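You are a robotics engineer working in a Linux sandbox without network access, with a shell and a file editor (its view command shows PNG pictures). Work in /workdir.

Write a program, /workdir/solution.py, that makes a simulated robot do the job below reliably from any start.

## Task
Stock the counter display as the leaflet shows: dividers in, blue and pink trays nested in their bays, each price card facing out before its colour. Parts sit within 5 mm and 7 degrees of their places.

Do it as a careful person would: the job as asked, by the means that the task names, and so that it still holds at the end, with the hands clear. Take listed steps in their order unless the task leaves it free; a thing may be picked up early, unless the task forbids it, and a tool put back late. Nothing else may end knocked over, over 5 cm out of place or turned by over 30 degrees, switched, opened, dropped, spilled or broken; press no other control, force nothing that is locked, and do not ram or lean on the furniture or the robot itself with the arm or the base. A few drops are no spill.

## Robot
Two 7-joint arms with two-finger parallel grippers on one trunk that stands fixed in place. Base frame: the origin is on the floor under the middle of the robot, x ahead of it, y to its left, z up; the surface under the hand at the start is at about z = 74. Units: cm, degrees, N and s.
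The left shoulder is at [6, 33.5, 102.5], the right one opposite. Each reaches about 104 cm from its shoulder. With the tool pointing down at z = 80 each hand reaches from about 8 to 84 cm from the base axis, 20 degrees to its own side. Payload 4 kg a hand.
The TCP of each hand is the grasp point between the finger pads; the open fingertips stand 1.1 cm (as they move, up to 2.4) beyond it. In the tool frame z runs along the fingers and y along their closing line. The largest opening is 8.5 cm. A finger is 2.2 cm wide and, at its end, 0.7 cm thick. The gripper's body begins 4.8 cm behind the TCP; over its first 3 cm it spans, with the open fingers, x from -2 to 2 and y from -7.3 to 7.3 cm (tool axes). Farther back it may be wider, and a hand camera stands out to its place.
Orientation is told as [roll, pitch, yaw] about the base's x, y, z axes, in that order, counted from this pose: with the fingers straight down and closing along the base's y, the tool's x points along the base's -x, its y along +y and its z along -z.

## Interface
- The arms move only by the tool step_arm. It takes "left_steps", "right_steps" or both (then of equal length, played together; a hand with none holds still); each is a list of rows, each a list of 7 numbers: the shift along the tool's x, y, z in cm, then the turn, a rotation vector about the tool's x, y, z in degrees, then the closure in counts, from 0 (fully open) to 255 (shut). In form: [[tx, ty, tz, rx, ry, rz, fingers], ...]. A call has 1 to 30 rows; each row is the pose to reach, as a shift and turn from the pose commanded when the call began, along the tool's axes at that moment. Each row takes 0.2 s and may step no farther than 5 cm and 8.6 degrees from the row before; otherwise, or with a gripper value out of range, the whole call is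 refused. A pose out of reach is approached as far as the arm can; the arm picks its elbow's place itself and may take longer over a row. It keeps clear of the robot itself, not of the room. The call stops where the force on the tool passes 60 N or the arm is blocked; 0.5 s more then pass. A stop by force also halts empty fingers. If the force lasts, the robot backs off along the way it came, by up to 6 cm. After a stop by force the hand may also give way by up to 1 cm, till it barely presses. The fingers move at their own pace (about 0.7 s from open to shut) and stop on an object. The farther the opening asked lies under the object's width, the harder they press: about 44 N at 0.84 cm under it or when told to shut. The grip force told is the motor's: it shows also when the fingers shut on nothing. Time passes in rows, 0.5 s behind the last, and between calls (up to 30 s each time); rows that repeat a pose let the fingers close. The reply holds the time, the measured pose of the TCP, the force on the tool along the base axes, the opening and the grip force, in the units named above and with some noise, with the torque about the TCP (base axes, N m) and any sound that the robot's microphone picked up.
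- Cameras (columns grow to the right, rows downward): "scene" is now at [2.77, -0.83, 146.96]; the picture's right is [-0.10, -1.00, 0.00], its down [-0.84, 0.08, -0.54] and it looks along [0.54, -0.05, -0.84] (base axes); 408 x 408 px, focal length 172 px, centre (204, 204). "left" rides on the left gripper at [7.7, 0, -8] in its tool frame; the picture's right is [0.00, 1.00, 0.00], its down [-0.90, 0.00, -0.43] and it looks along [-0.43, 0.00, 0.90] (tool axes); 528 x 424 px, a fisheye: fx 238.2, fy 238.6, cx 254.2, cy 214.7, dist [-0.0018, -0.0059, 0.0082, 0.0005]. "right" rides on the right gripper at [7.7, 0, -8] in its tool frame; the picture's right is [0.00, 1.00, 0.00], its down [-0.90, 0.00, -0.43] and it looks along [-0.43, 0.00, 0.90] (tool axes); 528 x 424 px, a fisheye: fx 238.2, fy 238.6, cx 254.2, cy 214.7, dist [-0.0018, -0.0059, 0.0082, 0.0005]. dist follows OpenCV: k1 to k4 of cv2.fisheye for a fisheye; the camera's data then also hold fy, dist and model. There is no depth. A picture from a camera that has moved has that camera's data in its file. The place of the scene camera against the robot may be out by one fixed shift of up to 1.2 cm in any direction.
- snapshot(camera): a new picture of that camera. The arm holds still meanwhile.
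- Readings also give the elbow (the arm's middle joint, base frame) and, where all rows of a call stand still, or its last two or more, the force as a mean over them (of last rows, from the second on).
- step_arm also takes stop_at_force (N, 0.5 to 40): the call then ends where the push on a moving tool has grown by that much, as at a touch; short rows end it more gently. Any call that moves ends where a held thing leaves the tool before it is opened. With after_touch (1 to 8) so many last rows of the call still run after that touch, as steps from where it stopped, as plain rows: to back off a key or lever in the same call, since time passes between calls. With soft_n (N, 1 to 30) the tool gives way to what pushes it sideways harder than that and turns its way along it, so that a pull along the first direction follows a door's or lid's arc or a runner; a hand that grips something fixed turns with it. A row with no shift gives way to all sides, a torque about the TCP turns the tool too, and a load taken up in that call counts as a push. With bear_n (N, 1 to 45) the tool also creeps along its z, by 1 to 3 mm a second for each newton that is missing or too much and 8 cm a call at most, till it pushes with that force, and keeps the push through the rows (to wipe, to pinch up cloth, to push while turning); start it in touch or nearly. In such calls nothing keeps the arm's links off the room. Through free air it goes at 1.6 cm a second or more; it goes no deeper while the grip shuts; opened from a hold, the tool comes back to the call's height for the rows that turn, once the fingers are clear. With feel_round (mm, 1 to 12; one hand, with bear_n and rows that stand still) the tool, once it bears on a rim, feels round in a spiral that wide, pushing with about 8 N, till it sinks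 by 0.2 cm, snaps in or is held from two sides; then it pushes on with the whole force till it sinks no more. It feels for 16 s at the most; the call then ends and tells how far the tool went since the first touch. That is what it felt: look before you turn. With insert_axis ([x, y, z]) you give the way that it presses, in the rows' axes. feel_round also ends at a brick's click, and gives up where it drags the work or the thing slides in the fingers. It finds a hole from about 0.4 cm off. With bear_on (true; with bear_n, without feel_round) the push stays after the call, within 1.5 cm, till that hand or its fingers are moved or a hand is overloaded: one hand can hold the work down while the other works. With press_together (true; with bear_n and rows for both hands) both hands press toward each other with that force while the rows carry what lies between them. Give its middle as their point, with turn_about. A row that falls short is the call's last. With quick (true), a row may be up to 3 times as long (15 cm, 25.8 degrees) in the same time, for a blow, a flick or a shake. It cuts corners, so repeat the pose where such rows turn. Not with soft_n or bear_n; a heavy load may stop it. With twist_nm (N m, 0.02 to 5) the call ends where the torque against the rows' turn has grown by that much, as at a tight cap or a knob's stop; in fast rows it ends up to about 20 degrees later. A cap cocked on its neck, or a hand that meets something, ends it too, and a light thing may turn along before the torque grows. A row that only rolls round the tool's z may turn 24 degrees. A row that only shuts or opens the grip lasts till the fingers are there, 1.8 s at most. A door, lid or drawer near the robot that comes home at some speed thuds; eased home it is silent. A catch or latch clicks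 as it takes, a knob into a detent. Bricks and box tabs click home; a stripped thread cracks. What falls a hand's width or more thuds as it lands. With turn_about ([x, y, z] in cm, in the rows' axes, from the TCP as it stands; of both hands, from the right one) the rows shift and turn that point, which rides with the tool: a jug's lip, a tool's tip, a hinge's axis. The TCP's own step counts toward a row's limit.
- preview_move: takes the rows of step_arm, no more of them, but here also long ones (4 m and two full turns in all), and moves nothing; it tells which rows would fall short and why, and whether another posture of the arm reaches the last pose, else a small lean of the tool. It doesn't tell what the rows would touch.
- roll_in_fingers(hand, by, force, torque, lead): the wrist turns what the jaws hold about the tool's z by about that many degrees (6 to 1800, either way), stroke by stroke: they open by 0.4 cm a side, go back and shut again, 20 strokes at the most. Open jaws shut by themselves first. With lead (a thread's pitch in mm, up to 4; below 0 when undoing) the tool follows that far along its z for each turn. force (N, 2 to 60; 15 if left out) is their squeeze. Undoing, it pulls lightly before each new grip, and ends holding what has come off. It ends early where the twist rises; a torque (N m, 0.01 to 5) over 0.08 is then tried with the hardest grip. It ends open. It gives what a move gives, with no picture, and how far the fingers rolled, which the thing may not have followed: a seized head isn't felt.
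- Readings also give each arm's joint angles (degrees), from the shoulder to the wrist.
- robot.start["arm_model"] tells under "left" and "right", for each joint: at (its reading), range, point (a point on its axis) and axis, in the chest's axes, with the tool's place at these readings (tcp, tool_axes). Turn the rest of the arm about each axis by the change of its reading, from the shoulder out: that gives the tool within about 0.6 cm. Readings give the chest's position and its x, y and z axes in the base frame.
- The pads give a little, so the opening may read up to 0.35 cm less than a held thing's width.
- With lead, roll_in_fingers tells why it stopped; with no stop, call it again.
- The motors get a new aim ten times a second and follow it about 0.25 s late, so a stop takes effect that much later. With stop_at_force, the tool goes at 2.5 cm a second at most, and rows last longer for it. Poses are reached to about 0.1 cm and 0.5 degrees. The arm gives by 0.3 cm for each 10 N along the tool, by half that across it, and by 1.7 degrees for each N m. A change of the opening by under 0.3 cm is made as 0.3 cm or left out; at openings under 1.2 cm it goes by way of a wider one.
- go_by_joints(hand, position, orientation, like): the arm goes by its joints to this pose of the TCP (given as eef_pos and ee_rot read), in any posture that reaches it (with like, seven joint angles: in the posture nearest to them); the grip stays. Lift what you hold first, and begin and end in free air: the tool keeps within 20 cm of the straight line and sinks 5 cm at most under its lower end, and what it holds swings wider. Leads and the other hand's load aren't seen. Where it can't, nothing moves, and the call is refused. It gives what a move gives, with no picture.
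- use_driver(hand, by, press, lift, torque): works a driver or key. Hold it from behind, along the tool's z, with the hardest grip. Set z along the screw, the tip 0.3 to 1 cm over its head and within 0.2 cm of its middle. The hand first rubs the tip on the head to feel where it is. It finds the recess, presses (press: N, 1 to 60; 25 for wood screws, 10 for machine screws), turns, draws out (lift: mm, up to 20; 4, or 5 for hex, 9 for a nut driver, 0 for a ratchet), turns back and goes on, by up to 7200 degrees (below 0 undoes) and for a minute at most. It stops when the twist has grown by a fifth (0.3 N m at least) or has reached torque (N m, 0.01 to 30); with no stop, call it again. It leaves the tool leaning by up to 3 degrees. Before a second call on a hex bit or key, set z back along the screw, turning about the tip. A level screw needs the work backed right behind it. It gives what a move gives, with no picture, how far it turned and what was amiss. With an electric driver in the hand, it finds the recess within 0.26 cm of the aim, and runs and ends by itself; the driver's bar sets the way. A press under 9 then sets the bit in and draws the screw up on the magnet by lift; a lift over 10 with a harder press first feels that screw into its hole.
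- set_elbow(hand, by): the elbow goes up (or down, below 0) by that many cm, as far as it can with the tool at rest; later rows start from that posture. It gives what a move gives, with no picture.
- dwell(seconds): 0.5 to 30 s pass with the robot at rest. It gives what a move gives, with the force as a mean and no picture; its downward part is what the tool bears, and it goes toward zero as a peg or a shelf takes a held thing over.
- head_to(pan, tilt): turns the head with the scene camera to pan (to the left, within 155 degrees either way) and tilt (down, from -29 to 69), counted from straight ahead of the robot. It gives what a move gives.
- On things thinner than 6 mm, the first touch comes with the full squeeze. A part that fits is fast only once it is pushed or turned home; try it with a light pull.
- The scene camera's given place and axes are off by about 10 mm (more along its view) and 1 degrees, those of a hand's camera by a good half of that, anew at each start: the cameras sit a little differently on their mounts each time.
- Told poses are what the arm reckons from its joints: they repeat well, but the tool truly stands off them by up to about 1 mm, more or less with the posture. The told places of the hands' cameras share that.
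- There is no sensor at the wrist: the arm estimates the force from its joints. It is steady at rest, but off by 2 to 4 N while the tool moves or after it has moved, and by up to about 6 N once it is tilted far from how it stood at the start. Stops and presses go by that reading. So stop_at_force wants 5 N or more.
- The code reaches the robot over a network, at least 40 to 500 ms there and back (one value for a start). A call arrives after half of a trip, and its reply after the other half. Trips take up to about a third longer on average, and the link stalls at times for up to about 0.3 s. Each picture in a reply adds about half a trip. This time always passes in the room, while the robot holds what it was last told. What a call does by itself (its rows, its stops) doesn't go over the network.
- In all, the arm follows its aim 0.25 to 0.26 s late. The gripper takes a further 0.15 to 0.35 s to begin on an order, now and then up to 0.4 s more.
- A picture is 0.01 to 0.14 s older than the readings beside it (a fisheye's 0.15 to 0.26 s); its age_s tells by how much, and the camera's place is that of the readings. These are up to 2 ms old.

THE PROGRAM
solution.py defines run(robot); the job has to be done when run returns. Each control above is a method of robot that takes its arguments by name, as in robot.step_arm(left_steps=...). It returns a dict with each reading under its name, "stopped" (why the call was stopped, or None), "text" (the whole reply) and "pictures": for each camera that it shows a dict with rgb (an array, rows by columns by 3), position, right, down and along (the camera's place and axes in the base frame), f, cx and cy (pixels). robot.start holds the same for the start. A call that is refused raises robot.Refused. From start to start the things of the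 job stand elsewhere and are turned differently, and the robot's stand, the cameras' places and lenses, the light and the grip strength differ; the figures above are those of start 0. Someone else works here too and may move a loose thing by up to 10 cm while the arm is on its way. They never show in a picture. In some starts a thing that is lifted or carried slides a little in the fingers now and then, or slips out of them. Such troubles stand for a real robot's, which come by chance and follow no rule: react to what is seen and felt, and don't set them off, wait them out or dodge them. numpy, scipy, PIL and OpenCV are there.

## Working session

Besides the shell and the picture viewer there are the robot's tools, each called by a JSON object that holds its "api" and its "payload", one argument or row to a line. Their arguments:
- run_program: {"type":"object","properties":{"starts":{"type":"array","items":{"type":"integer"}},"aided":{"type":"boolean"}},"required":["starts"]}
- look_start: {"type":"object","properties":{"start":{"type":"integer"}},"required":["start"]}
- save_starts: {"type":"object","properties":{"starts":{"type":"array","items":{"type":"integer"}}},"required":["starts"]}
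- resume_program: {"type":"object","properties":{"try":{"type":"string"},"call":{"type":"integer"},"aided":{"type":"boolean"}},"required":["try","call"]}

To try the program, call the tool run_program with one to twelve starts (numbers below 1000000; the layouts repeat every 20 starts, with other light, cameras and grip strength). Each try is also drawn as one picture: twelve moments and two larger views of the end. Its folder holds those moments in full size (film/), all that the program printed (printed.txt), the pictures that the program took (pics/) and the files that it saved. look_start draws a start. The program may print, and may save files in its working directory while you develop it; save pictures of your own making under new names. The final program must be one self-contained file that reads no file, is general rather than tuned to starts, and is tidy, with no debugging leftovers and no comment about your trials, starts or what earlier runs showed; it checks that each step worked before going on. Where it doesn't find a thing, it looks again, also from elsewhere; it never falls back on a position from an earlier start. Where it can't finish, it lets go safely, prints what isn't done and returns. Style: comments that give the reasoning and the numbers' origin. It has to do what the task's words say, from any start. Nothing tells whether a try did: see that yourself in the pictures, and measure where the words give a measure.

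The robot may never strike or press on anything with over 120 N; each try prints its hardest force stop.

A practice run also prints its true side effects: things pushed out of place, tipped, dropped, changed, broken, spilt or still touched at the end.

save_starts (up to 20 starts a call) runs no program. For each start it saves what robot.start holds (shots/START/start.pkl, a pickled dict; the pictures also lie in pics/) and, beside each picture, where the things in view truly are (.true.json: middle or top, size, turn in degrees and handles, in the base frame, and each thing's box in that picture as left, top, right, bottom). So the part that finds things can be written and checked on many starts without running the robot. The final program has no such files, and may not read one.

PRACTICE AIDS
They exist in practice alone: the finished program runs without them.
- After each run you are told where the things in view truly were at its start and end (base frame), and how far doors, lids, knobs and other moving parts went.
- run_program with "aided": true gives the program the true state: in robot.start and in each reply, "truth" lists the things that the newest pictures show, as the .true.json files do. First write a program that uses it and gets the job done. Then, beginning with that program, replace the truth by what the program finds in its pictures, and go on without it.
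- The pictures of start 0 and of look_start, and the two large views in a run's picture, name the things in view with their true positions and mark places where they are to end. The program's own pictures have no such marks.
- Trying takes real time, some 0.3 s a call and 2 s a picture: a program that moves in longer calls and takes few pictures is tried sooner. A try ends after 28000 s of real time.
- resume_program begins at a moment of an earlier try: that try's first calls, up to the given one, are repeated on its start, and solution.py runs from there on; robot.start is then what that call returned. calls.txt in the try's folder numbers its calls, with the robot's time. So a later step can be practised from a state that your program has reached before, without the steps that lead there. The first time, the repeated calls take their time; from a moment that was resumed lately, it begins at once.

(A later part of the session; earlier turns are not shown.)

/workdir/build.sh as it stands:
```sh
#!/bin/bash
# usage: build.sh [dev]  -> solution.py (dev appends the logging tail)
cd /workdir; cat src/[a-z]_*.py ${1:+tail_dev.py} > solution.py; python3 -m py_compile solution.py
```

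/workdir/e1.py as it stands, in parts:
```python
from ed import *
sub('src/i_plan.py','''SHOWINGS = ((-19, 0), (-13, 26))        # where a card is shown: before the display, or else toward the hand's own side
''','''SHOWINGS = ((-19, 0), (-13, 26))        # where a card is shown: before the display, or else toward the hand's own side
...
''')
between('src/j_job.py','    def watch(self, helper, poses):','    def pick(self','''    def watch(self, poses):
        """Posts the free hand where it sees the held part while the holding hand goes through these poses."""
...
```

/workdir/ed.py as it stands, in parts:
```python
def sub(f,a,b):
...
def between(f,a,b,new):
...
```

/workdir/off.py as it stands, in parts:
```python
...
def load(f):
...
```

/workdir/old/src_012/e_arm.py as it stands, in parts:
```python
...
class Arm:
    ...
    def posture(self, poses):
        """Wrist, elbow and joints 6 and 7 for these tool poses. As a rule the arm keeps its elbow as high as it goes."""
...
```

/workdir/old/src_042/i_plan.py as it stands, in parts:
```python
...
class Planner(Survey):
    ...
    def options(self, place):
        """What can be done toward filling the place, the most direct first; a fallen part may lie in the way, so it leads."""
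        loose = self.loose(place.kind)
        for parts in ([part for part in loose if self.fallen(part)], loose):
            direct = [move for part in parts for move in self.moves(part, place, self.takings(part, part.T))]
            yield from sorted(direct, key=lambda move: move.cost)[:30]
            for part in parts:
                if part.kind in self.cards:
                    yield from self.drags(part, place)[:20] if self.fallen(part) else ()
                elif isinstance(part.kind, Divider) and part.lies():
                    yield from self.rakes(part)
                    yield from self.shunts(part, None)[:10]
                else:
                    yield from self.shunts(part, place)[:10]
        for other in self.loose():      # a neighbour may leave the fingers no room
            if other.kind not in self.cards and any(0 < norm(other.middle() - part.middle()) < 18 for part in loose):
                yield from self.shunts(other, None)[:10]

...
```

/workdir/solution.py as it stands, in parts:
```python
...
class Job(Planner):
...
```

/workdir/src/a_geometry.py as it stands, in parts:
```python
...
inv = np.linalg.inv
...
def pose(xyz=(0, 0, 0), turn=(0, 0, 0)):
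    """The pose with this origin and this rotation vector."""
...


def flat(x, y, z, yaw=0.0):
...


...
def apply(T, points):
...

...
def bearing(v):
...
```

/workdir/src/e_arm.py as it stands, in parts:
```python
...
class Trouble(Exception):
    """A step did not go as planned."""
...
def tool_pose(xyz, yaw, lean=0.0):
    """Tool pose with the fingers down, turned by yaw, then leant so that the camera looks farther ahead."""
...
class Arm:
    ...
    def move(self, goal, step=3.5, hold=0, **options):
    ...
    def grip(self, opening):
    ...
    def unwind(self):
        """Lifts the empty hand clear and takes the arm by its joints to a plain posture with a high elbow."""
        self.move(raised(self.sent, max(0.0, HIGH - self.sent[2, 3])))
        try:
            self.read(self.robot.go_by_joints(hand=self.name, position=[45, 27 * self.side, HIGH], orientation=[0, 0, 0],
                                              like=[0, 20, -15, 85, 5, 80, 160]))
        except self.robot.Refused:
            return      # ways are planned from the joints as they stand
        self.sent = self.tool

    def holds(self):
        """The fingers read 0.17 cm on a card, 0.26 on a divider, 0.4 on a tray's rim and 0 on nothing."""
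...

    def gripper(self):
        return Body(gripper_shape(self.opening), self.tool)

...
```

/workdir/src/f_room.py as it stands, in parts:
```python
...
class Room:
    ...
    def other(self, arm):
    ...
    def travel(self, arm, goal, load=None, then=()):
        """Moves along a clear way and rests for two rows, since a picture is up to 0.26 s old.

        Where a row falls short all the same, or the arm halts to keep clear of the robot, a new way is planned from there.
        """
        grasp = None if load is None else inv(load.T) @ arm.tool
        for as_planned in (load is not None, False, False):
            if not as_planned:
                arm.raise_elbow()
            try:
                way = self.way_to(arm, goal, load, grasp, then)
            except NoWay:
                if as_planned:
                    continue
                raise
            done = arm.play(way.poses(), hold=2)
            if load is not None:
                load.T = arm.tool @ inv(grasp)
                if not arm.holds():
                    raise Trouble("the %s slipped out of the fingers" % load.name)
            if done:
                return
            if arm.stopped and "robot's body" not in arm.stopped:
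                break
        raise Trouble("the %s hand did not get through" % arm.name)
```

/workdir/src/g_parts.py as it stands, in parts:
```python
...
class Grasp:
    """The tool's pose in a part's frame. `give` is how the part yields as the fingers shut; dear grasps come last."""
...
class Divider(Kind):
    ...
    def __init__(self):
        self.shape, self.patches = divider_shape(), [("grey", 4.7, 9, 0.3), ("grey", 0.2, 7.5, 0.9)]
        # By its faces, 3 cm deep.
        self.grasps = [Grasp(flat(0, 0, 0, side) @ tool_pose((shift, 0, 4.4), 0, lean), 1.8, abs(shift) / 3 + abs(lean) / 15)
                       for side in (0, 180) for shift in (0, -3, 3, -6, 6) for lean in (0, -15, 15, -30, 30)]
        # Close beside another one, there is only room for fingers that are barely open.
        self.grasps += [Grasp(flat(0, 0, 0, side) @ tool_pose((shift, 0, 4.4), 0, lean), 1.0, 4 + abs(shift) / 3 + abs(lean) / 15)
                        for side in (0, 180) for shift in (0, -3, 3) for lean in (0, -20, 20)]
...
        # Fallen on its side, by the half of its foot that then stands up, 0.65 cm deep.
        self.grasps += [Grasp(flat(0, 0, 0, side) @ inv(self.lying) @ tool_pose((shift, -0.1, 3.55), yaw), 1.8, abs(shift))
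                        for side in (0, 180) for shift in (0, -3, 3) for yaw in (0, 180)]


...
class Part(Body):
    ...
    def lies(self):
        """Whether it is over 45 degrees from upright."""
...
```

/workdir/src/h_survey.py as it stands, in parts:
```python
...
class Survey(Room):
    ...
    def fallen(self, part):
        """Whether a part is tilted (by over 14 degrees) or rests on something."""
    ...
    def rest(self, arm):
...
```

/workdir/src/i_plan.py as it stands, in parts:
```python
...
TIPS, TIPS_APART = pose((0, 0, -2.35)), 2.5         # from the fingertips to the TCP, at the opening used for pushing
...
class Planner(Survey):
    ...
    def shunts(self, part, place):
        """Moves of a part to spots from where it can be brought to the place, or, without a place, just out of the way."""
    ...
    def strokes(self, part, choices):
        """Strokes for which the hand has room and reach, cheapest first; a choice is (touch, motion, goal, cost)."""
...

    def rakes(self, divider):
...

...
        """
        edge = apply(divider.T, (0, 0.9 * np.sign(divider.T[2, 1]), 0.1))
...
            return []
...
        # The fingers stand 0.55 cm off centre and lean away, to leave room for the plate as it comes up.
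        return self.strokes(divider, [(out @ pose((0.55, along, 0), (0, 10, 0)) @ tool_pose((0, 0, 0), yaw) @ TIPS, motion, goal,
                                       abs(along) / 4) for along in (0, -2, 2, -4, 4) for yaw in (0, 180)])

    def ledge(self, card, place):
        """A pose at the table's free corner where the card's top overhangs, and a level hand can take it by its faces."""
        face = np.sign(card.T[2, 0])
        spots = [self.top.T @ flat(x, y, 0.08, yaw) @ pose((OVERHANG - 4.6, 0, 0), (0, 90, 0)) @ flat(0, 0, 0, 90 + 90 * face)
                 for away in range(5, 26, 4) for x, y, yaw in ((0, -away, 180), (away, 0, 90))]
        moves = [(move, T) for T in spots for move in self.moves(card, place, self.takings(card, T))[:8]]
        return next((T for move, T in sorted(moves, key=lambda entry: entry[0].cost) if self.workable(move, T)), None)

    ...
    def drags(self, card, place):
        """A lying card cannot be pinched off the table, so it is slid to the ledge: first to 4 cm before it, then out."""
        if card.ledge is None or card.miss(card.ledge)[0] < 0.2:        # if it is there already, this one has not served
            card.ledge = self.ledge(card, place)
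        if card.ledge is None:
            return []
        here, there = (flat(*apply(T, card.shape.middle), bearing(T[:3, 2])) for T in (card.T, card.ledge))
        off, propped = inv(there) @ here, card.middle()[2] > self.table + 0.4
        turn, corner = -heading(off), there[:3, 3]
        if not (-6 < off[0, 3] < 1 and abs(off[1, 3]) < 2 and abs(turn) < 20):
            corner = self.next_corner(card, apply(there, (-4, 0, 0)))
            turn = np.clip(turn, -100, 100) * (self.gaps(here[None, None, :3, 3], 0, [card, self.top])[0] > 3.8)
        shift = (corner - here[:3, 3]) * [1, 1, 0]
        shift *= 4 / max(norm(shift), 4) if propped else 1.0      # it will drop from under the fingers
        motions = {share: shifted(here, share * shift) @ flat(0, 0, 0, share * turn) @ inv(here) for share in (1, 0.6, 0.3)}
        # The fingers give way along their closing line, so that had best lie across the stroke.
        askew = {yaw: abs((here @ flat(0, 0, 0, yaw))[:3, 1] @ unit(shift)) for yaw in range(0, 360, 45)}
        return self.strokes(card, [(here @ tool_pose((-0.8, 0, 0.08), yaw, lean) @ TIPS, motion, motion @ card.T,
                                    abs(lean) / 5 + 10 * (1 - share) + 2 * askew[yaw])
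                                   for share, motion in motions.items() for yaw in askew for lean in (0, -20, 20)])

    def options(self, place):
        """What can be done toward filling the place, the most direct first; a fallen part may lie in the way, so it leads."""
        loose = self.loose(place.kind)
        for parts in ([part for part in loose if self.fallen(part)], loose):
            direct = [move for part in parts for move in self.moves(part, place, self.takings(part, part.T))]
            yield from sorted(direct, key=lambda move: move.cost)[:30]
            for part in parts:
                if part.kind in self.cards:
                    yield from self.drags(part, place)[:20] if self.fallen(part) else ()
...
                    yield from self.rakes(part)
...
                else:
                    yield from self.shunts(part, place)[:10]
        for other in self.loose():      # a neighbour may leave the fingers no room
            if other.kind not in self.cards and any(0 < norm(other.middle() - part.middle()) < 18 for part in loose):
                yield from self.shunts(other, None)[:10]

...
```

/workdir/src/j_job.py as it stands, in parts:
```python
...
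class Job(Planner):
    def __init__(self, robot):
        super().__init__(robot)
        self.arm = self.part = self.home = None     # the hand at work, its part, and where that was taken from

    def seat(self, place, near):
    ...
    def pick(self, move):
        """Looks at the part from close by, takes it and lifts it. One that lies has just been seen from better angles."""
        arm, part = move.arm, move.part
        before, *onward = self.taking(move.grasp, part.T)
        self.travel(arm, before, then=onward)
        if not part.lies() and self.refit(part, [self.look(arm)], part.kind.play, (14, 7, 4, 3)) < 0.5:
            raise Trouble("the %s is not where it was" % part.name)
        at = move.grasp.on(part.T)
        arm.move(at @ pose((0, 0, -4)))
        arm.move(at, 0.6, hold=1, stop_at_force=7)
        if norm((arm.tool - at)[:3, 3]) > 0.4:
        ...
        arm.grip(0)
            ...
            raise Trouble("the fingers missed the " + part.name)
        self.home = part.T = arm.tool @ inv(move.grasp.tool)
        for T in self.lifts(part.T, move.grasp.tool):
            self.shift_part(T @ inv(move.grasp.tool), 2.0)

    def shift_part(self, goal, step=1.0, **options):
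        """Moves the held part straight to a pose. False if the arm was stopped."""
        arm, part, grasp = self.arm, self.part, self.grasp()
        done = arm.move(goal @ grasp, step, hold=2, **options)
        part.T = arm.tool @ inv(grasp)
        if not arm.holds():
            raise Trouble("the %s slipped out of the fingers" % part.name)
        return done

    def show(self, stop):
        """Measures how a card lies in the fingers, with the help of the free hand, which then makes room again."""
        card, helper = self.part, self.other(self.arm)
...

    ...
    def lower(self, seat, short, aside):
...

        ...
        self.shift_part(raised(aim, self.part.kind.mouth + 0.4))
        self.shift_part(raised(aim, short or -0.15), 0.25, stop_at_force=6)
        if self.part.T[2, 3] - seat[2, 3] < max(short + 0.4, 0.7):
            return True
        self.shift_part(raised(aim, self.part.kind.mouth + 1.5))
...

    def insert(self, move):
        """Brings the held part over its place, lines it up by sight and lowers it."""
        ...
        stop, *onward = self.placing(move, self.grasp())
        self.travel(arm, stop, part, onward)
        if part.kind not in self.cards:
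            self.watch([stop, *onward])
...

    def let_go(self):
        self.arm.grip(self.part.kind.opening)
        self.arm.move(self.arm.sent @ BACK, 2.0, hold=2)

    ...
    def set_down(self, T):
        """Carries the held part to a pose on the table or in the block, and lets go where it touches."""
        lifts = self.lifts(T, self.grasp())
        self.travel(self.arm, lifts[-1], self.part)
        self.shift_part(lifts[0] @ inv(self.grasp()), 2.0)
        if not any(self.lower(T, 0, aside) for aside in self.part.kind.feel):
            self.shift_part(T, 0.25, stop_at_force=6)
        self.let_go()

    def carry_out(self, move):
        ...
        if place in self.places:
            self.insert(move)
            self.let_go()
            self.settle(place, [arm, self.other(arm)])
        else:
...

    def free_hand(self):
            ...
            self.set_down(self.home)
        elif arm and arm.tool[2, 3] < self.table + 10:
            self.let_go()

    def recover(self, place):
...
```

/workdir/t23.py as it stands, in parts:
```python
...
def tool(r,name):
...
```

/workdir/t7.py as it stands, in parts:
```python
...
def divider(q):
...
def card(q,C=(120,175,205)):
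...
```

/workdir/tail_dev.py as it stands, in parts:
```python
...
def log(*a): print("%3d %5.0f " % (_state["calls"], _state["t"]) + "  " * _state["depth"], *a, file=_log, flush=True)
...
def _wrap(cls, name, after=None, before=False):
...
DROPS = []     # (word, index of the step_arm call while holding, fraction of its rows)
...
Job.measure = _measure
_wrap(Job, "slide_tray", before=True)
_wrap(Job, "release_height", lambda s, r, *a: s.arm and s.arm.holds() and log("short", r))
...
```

```bash
cd /workdir && cat ed.py && cat > e2.py <<'EOF'
from ed import *
# --- shallow grasps
sub('src/g_parts.py', '''        # Close beside another one, there is only room for fingers that are barely open.
        self.grasps += [Grasp(flat(0, 0, 0, side) @ tool_pose((shift, 0, 4.4), 0, lean), 1.0, 4 + abs(shift) / 3 + abs(lean) / 15)
                        for side in (0, 180) for shift in (0, -3, 3) for lean in (0, -20, 20)]
''', '''        # Close beside another one, there is only room for fingers that are barely open.
        self.grasps += [Grasp(flat(0, 0, 0, side) @ tool_pose((shift, 0, 4.4), 0, lean), 1.0, 4 + abs(shift) / 3 + abs(lean) / 15)
                        for side in (0, 180) for shift in (0, -3, 3) for lean in (0, -20, 20)]
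        # Close beside the display or a tray, only the top 1.1 cm stand free.
        self.grasps += [Grasp(flat(0, 0, 0, side) @ tool_pose((0, 0, 3.9), 0, lean) @ pose((0, 0, -2.4)), 1.4, 6 + abs(lean) / 15)
                        for side in (0, 180) for lean in (0, -15, 15)]
''')
# --- rakes for leaning dividers too
between('src/i_plan.py', '    def rakes(self, divider):', '    def ledge(self, card, place):', '''    def rakes(self, divider):
        """A divider that lies or leans stands up like a rake when the raised edge of its foot is drawn outward and pressed down.

        The edge swings on a radius of 1.8 cm; the fingers go three quarters of that way, so as not to slide off it.
        """
        edge = apply(divider.T, (0, 0.9 * np.sign(divider.T[2, 1]), 0.1))
        if edge[2] > self.table + 2.3 or abs(divider.T[2, 1]) < 0.3:       # its foot is not on the table, or not on edge
            return []
        out, way = flat(*edge, bearing(-divider.T[:3, 2])), 1.3 * (1 - divider.T[2, 2])
        goal, motion = out @ flat(way - 0.9, 0, self.table - edge[2], 90), pose(way * out[:3, 0])
        # The fingers stand 0.55 cm off centre and lean away, to leave room for the plate as it comes up.
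        return self.strokes(divider, [(out @ pose((0.55, along, 0), (0, 10, 0)) @ tool_pose((0, 0, 0), yaw) @ TIPS, motion, goal,
                                       abs(along) / 4) for along in (0, -2, 2, -4, 4) for yaw in (0, 180)])

''')
sub('src/i_plan.py', '''                elif isinstance(part.kind, Divider) and part.lies():
                    yield from self.rakes(part)
                    yield from self.shunts(part, None)[:10]
''', '''                elif isinstance(part.kind, Divider) and self.fallen(part):
                    yield from self.rakes(part)
                    yield from self.shunts(part, None if part.lies() else place)[:10]
''')
EOF
python3 e2.py; grep -n "def between" -A8 ed.py; grep -n "def rakes" -A18 src/i_plan.py | head -24
```

```text
def sub(f,a,b):
    f='/workdir/'+f;s=open(f).read(); assert s.count(a)==1,(f,s.count(a),a); open(f,'w').write(s.replace(a,b))
def between(f,a,b,new):
    "replaces from the start of a up to (not including) b"
    f='/workdir/'+f;s=open(f).read(); assert s.count(a)==1,(f,s.count(a),a);i=s.index(a);j=s.index(b,i+1) if b else len(s);open(f,'w').write(s[:i]+new+s[j:])
3:def between(f,a,b,new):
4-    "replaces from the start of a up to (not including) b"
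5-    f='/workdir/'+f;s=open(f).read(); assert s.count(a)==1,(f,s.count(a),a);i=s.index(a);j=s.index(b,i+1) if b else len(s);open(f,'w').write(s[:i]+new+s[j:])
172:    def rakes(self, divider):
173-        """A divider that lies or leans stands up like a rake when the raised edge of its foot is drawn outward and pressed down.
174-
175-        The edge swings on a radius of 1.8 cm; the fingers go three quarters of that way, so as not to slide off it.
176-        """
177-        edge = apply(divider.T, (0, 0.9 * np.sign(divider.T[2, 1]), 0.1))
178-        if edge[2] > self.table + 2.3 or abs(divider.T[2, 1]) < 0.3:       # its foot is not on the table, or not on edge
179-            return []
180-        out, way = flat(*edge, bearing(-divider.T[:3, 2])), 1.3 * (1 - divider.T[2, 2])
181-        goal, motion = out @ flat(way - 0.9, 0, self.table - edge[2], 90), pose(way * out[:3, 0])
182-        # The fingers stand 0.55 cm off centre and lean away, to leave room for the plate as it comes up.
183-        return self.strokes(divider, [(out @ pose((0.55, along, 0), (0, 10, 0)) @ tool_pose((0, 0, 0), yaw) @ TIPS, motion, goal,
184-                                       abs(along) / 4) for along in (0, -2, 2, -4, 4) for yaw in (0, 180)])
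185-
186-    def ledge(self, card, place):
187-        """A pose at the table's free corner where the card's top overhangs, and a level hand can take it by its faces."""
188-        face = np.sign(card.T[2, 0])
189-        spots = [self.top.T @ flat(x, y, 0.08, yaw) @ pose((OVERHANG - 4.6, 0, 0), (0, 90, 0)) @ flat(0, 0, 0, 90 + 90 * face)
190-                 for away in range(5, 26, 4) for x, y, yaw in ((0, -away, 180), (away, 0, 90))]
```

```bash
cd /workdir && cat > e2.py <<'EOF'
from ed import *
sub('src/g_parts.py', 'pose((0, 0, -2.4)), 1.4, 6 +', 'pose((0, 0, -2.4)), 1.2, 6 +')
sub('src/i_plan.py', '''        """A divider that lies or leans stands up like a rake when the raised edge of its foot is drawn outward and pressed down.

        The edge swings on a radius of 1.8 cm; the fingers go three quarters of that way, so as not to slide off it.
''', '''        """A divider that lies or leans stands up like a rake when the raised edge of its foot is drawn out and pressed down.

        That edge swings on a radius of 1.8 cm; the fingers go three quarters of its way, so as not to slide off it.
''')
# --- drags bear on the fingertips' edges
sub('src/i_plan.py', '''        return self.strokes(card, [(here @ tool_pose((-0.8, 0, 0.08), yaw, lean) @ TIPS, motion, motion @ card.T,
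                                    abs(lean) / 5 + 10 * (1 - share) + 2 * askew[yaw])
                                   for share, motion in motions.items() for yaw in askew for lean in (0, -20, 20)])
''', '''        # The hand leans, so that the tips bear with one edge, 1 cm off their middle: that gives them a definite contact.
        return self.strokes(card, [(here @ tool_pose((-0.8, 0, 0.08), yaw, lean) @ pose((-np.sign(lean), 0, 0)) @ TIPS, motion,
                                    motion @ card.T, abs(lean) / 4 + 10 * (1 - share) + 2 * askew[yaw])
                                   for share, motion in motions.items() for yaw in askew for lean in (-6, 6, -20, 20)])
''')
# --- let go as wide as it was taken; change posture when no way is left
sub('src/j_job.py', '''        self.arm = self.part = self.home = None     # the hand at work, its part, and where that was taken from
''', '''        self.arm = self.part = None         # the hand at work and its part
        self.home = self.opening = None     # where that was taken from, and how far the fingers were open for it
''')
sub('src/j_job.py', '''        self.home = part.T = arm.tool @ inv(move.grasp.tool)
''', '''        self.home = part.T = arm.tool @ inv(move.grasp.tool)
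        self.opening = move.grasp.opening
''')
sub('src/j_job.py', '''    def show(self, stop):
''', '''    def carry(self, goal, then=()):
        """Carries the held part to a pose of the tool. Where no way is left, the arm first takes a plain posture."""
        try:
            self.travel(self.arm, goal, self.part, then)
        except NoWay:
            grasp = self.grasp()
            self.rest(self.other(self.arm))
            self.arm.unwind()
            self.part.T = self.arm.tool @ inv(grasp)
            self.travel(self.arm, goal, self.part, then)

    def show(self, stop):
''')
sub('src/j_job.py', '''        self.travel(arm, stop, part, onward)
''', '''        self.carry(stop, onward)
''')
sub('src/j_job.py', '''    def let_go(self):
        self.arm.grip(self.part.kind.opening)
''', '''    def let_go(self, opening):
        self.arm.grip(opening)
''')
sub('src/j_job.py', '''        """Carries the held part to a pose on the table or in the block, and lets go where it touches."""
        lifts = self.lifts(T, self.grasp())
        self.travel(self.arm, lifts[-1], self.part)
''', '''        """Carries the held part to a pose on the table or in the block, and lets go where it touches.

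        The fingers open as far as they did to take it; a lying card would else be drawn off the table on the lower one.
        """
        lifts = self.lifts(T, self.grasp())
        self.carry(lifts[-1])
''')
sub('src/j_job.py', '''            self.shift_part(T, 0.25, stop_at_force=6)
        self.let_go()
''', '''            self.shift_part(T, 0.25, stop_at_force=6)
        self.let_go(self.opening)
''')
sub('src/j_job.py', '''            self.insert(move)
            self.let_go()
''', '''            self.insert(move)
            self.let_go(part.kind.opening)
''')
sub('src/j_job.py', '''        elif arm and arm.tool[2, 3] < self.table + 10:
            self.let_go()
''', '''        elif arm and arm.tool[2, 3] < self.table + 10:
            self.let_go(max(arm.asked, part.kind.opening))
''')
sub('src/j_job.py', '''stop_at_force=6)
            self.let_go()
''', '''stop_at_force=6)
            self.let_go(self.opening)
''')
sub('src/e_arm.py', '"""Lifts the empty hand clear and', '"""Lifts the hand clear and')
EOF
python3 e2.py && grep -n "let_go\|self.opening" src/j_job.py && ./build.sh dev && awk 'length>130' src/*.py; grep -n "S\[\"home\"\]\|home=s.home" mkexp.py tail_dev.py | cut -c1-140
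```

```text
14:        self.home = self.opening = None     # where that was taken from, and how far the fingers were open for it
82:        self.opening = move.grasp.opening
168:    def let_go(self, opening):
234:        self.let_go(self.opening)
243:            self.let_go(part.kind.opening)
259:            self.let_go(max(arm.asked, part.kind.opening))
318:            self.let_go(self.opening)
mkexp.py:31:    job.display, job.top = job.bodies[:2]; job.table, job.home = S["table"], S["home"]
tail_dev.py:76:        _state.setdefault("states", {})[_state["calls"]] = dict(action=name, place=s.places.index(place), table=s.table, moun
```

```bash
cd /workdir && cat > e2.py <<'EOF'
from ed import *
sub('src/j_job.py', '''stop_at_force=6)
            self.let_go(self.opening)
''', '''stop_at_force=6)
            self.let_go(self.part.kind.opening)
''')
sub('src/j_job.py', '''            self.rest(self.other(self.arm))
            self.arm.unwind()
            self.part.T = self.arm.tool @ inv(grasp)
''', '''            self.arm.unwind()
            self.arm.track(self.part, grasp)
''')
sub('src/j_job.py', '''        arm, part, grasp = self.arm, self.part, self.grasp()
        done = arm.move(goal @ grasp, step, hold=2, **options)
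        part.T = arm.tool @ inv(grasp)
        if not arm.holds():
            raise Trouble("the %s slipped out of the fingers" % part.name)
        return done
''', '''        grasp = self.grasp()
        done = self.arm.move(goal @ grasp, step, hold=2, **options)
        self.arm.track(self.part, grasp)
        return done
''')
sub('src/f_room.py', '''                load.T = arm.tool @ inv(grasp)
                if not arm.holds():
                    raise Trouble("the %s slipped out of the fingers" % load.name)
''', '''                arm.track(load, grasp)
''')
sub('src/e_arm.py', '''    def gripper(self):
''', '''    def track(self, load, grasp):
        """After a move, takes the load's pose along and checks that the fingers still hold it."""
        load.T = self.tool @ inv(grasp)
        if not self.holds():
            raise Trouble("the %s slipped out of the fingers" % load.name)

    def gripper(self):
''')
sub('mkexp.py', 'job.table, job.home = S["table"], S["home"]', 'job.table, job.home, job.opening = S["table"], S["home"], 2.4')
sub('tail_dev.py', '_wrap(Job, "slide_tray", before=True)', '_wrap(Job, "slide_tray", before=True); _wrap(Arm, "unwind", before=True)')
EOF
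python3 e2.py && python3 mkexp.py 042_start471 166 '[]' 2 && grep -n "advance\|recover" runs/042_start471/log.txt | head -3; python3 - <<'EOF'
import pickle
for r in ('042_start471','042_start479'):
    S=pickle.load(open(f'/workdir/runs/{r}/states.pkl','rb'));print(r,[(c,s['action'][:3],s['place']) for c,s in S.items()][:32])
EOF
```

```text
27: 83   157  recover place[  0.  -12.8   2.2]
75:166   334  recover place[ 0.  12.8  2.2]
80:186   383  recover place[ 0.  12.8  2.2]
042_start471 [(74, 'adv', 0), (83, 'rec', 0), (111, 'adv', 0), (137, 'adv', 1), (166, 'rec', 2), (186, 'rec', 2), (198, 'rec', 2), (211, 'rec', 2), (223, 'rec', 2), (236, 'rec', 2), (248, 'rec', 2), (261, 'rec', 2), (273, 'adv', 2)]
042_start479 [(77, 'adv', 0), (103, 'adv', 1), (115, 'rec', 1), (131, 'adv', 1), (157, 'adv', 2), (186, 'adv', 3), (218, 'adv', 4), (248, 'adv', 5), (277, 'adv', 6), (312, 'adv', 7), (342, 'adv', 8), (361, 'rec', 8), (375, 'adv', 8), (408, 'adv', 9), (421, 'rec', 9), (437, 'adv', 9), (462, 'adv', 10), (477, 'rec', 10), (496, 'adv', 10), (531, 'adv', 10), (555, 'adv', 10), (575, 'adv', 10), (596, 'adv', 10), (616, 'rec', 10), (810, 'rec', 10), (994, 'rec', 10), (1182, 'rec', 10), (1365, 'rec', 10), (1558, 'rec', 10), (1740, 'rec', 10), (1922, 'adv', 10)]
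```

{"api": "resume_program", "payload": {
  "try": "042_start471",
  "call": 166
}}

```text
start 471: the program ran to its end; ended at 540 s after 103 calls; force stops 0; side effects: none; picture: runs/048_start471/film.png
truly, at the start (base frame, cm): shelf divider middle [28.2, -16.5, 76.5], turned 95.0 degrees; shelf divider middle [34.1, -13.6, 76.5], turned -83.0 degrees; shelf divider middle [38.6, -12.0, 76.5], turned -90.0 degrees; snack tray middle [60.6, 12.8, 75.9], turned -74.0 degrees; snack tray middle [41.3, -56.3, 75.9], turned 96.0 degrees; snack tray middle [35.5, 34.0, 75.9], turned 85.0 degrees; snack tray middle [75.5, -33.2, 75.9], turned -104.0 degrees; snack tray middle [38.7, 15.2, 75.9], turned -84.0 degrees; snack tray middle [36.9, -37.6, 75.9], turned -117.0 degrees; snack tray middle [56.2, 31.1, 75.9], turned 176.0 degrees; price card middle [69.4, -51.8, 77.1], turned -123.0 degrees; price card middle [65.3, -49.1, 77.1], turned -123.0 degrees; counter display middle [52.7, -12.0, 79.0], turned -90.0 degrees; ticket block middle [67.4, -50.5, 75.0], turned -123.0 degrees
truly, at the end (base frame, cm): shelf divider middle [53.0, -12.0, 78.7], turned 0.0 degrees; shelf divider middle [53.1, -24.8, 78.7], turned 0.0 degrees; shelf divider middle [53.0, 0.8, 78.7], turned -180.0 degrees; snack tray middle [60.6, 12.8, 75.9], turned -74.0 degrees; snack tray middle [41.3, -56.3, 75.9], turned 96.0 degrees; snack tray middle [53.0, -5.6, 78.1], turned -90.0 degrees; snack tray middle [75.5, -33.2, 75.9], turned -104.0 degrees; snack tray middle [38.7, 15.2, 75.9], turned -84.0 degrees; snack tray middle [36.9, -37.6, 75.9], turned -117.0 degrees; snack tray middle [56.2, 31.1, 75.9], turned 176.0 degrees; price card middle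 [69.4, -51.8, 77.1], turned -123.0 degrees; price card middle [65.3, -49.1, 77.1], turned -123.0 degrees
filled 4
```

```bash
cd /workdir && grep -v refit runs/048_start471/log.txt | cut -c1-190 | head -30; python3 mkexp.py 042_start479 596 '[]' 1
```

```text
167   336  recover place[ 0.  12.8  2.2]
167   336    free_hand
173   352    review [ 41.53 -12.17  76.27]
187   379  choose stroke (divider[ 39.52 -12.17  74.57 -39.44  39.26 -83.76], left, [ 38.06 -12.17  77.64], [ 37.59 -12.17  77.64]) yaw 0 -> 0
194   400  pushed [ 37.77 -12.16  86.91] [ 46.  41. -23.  85.  29.  55. 100.]
194   400  review [ 39.63 -12.16  76.41]
211   432  choose (divider[ 39.38 -12.09  73.91  -0.05   0.07 -90.06], right, 10, place[ 0.  12.8  2.2], 5.83)
218   446    shift True off [ 0.    0.03 -0.   -0.   -0.   -0.  ] z 7.00 open 0.29 j [ 22.  26.  -8. 115.   6.  39.  56.]
223   459    shift True off [-0.04  0.05  0.   -0.2   0.28  0.08] z 7.03 open 0.29 j [ 48.  41.  15.  84. -12.  56. -30.]
225   459    held: [ 0.07 -0.02 -0.15 -0.01 -0.28 -0.01] D [-0.04 -0.07  0.02 -0.  ] share 0.79/0.87 fits 2  
226   462    shift True off [-0.03 -0.05  0.04 -0.19  0.    0.09] z 4.29 open 0.29 j [ 46.  46.  14.  82. -13.  54. -28.]
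228   462    held: [-0.06  0.01  0.07 -0.    0.46  0.01] D [-0.02 -0.01 -0.01  0.02] share 0.88/0.82 fits 1  
228   462    short 0.0
229   464    shift True off [ 0.04 -0.    0.04  0.21 -0.14  0.06] z 3.87 open 0.29 j [ 46.  46.  14.  81. -13.  55. -28.]
230   467    shift True off [-0.03  0.01  0.21  0.21  0.16  0.06] z 2.29 open 0.29 j [ 45.  48.  14.  82. -13.  53. -28.]
234   472      seated: [-0.04 -0.01  0.01 -0.03 -0.03  0.08] D [-0.   -0.   -0.04  0.04] share 0.93/0.86 fits 1  est [ 0.05 12.81  2.25]
234   472    filled [0.07 0.06]
239   480  choose (blue tray[ 35.5   34.06  73.93   0.06  -0.13 175.  ], left, 7, place[0.  6.4 2.2], 4.46)
246   492    shift True off [ 0.    0.03  0.05  0.    0.1  -0.  ] z 7.05 open 0.4 j [ 18.  45.  30.  90. -14.  78. -70.]
252   508    shift True off [ 0.03  0.01 -0.05  0.1  -0.08  0.03] z 9.14 open 0.4 j [ 58.  33.  -2. 104.  45.  37.  -6.]
254   508    held: [ 0.04 -0.03  0.03 -2.17 -0.16  0.22] D [ 0.04  0.01 -0.02 -0.08] share 0.92/0.76 fits 1  
255   512    shift True off [-0.01  0.03 -0.03  0.15  0.19 -0.01] z 7.94 open 0.4 j [ 59.  36.   0. 104.  49.  34.  -9.]
257   512    held: [ 0.06  0.02 -0.06 -0.22  0.05 -0.3 ] D [-0.03  0.01  0.01 -0.03] share 0.95/0.78 fits 1  
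257   512    short 0.0
258   514    shift True off [-0.07 -0.06 -0.02 -0.24  0.01 -0.24] z 7.56 open 0.4 j [ 59.  36.   1. 104.  50.  33. -10.]
260   522    shift True off [ 0.02 -0.    0.24  0.16 -0.29 -0.14] z 2.27 open 0.4 j [ 63.  42.   7. 106.  56.  26. -18.]
264   526      seated: [ 0.11  0.02  0.07 -0.06 -0.41 -0.74] D [ 0.03  0.03  0.04 -0.03] share 0.98/0.86 fits 1  est [0.08 6.39 2.23]
264   526    filled [0.07 0.81]
264   526  free_hand
269   540  cpu 6.308386351
```

{"api": "resume_program", "payload": {
  "try": "042_start479",
  "call": 596
}}

```text
start 479: the program ran to its end; ended at 1368 s after 56 calls; force stops 0; side effects: none; picture: runs/049_start479/film.png
truly, at the start (base frame, cm): shelf divider middle [23.2, -21.1, 76.5], turned 91.0 degrees; shelf divider middle [27.6, -8.2, 76.5], turned -85.0 degrees; shelf divider middle [33.7, -8.9, 76.5], turned -80.0 degrees; snack tray middle [53.3, 13.2, 75.9], turned 168.0 degrees; snack tray middle [31.1, -61.9, 75.9], turned -32.0 degrees; snack tray middle [31.3, 36.0, 75.9], turned 58.0 degrees; snack tray middle [54.8, -36.8, 75.9], turned -100.0 degrees; snack tray middle [32.3, 16.6, 75.9], turned -174.0 degrees; snack tray middle [35.9, -40.5, 75.9], turned -93.0 degrees; snack tray middle [54.2, 36.6, 75.9], turned -76.0 degrees; price card middle [53.4, -53.3, 77.1], turned -77.0 degrees; price card middle [48.5, -54.5, 77.1], turned -77.0 degrees; counter display middle [47.7, -12.0, 79.0], turned -90.0 degrees; leaflet middle [74.7, -4.4, 87.3], turned -82.0 degrees; ticket block middle [50.9, -53.9, 75.0], turned -77.0 degrees
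truly, at the end (base frame, cm): shelf divider middle [48.0, 0.8, 78.7], turned 0.0 degrees; shelf divider middle [48.1, -12.0, 78.7], turned 180.0 degrees; shelf divider middle [48.0, -24.8, 78.7], turned 0.0 degrees; snack tray middle [47.9, -5.6, 79.2], turned -89.0 degrees; snack tray middle [47.9, -5.6, 78.7], turned 90.0 degrees; snack tray middle [47.9, -5.6, 78.1], turned -90.0 degrees; snack tray middle [47.9, -5.6, 79.8], turned -89.0 degrees; snack tray middle [47.9, -18.4, 78.1], turned 90.0 degrees; snack tray middle [48.0, -18.3, 79.2], turned -90.0 degrees; snack tray middle [47.9, -18.4, 78.7], turned -90.0 degrees; price card middle [38.0, -5.7, 76.9], turned -90.0 degrees; price card middle [48.4, -54.4, 77.1], turned -78.0 degrees; ticket block middle [50.9, -53.9, 75.0], turned -78.0 degrees
filled 11
```

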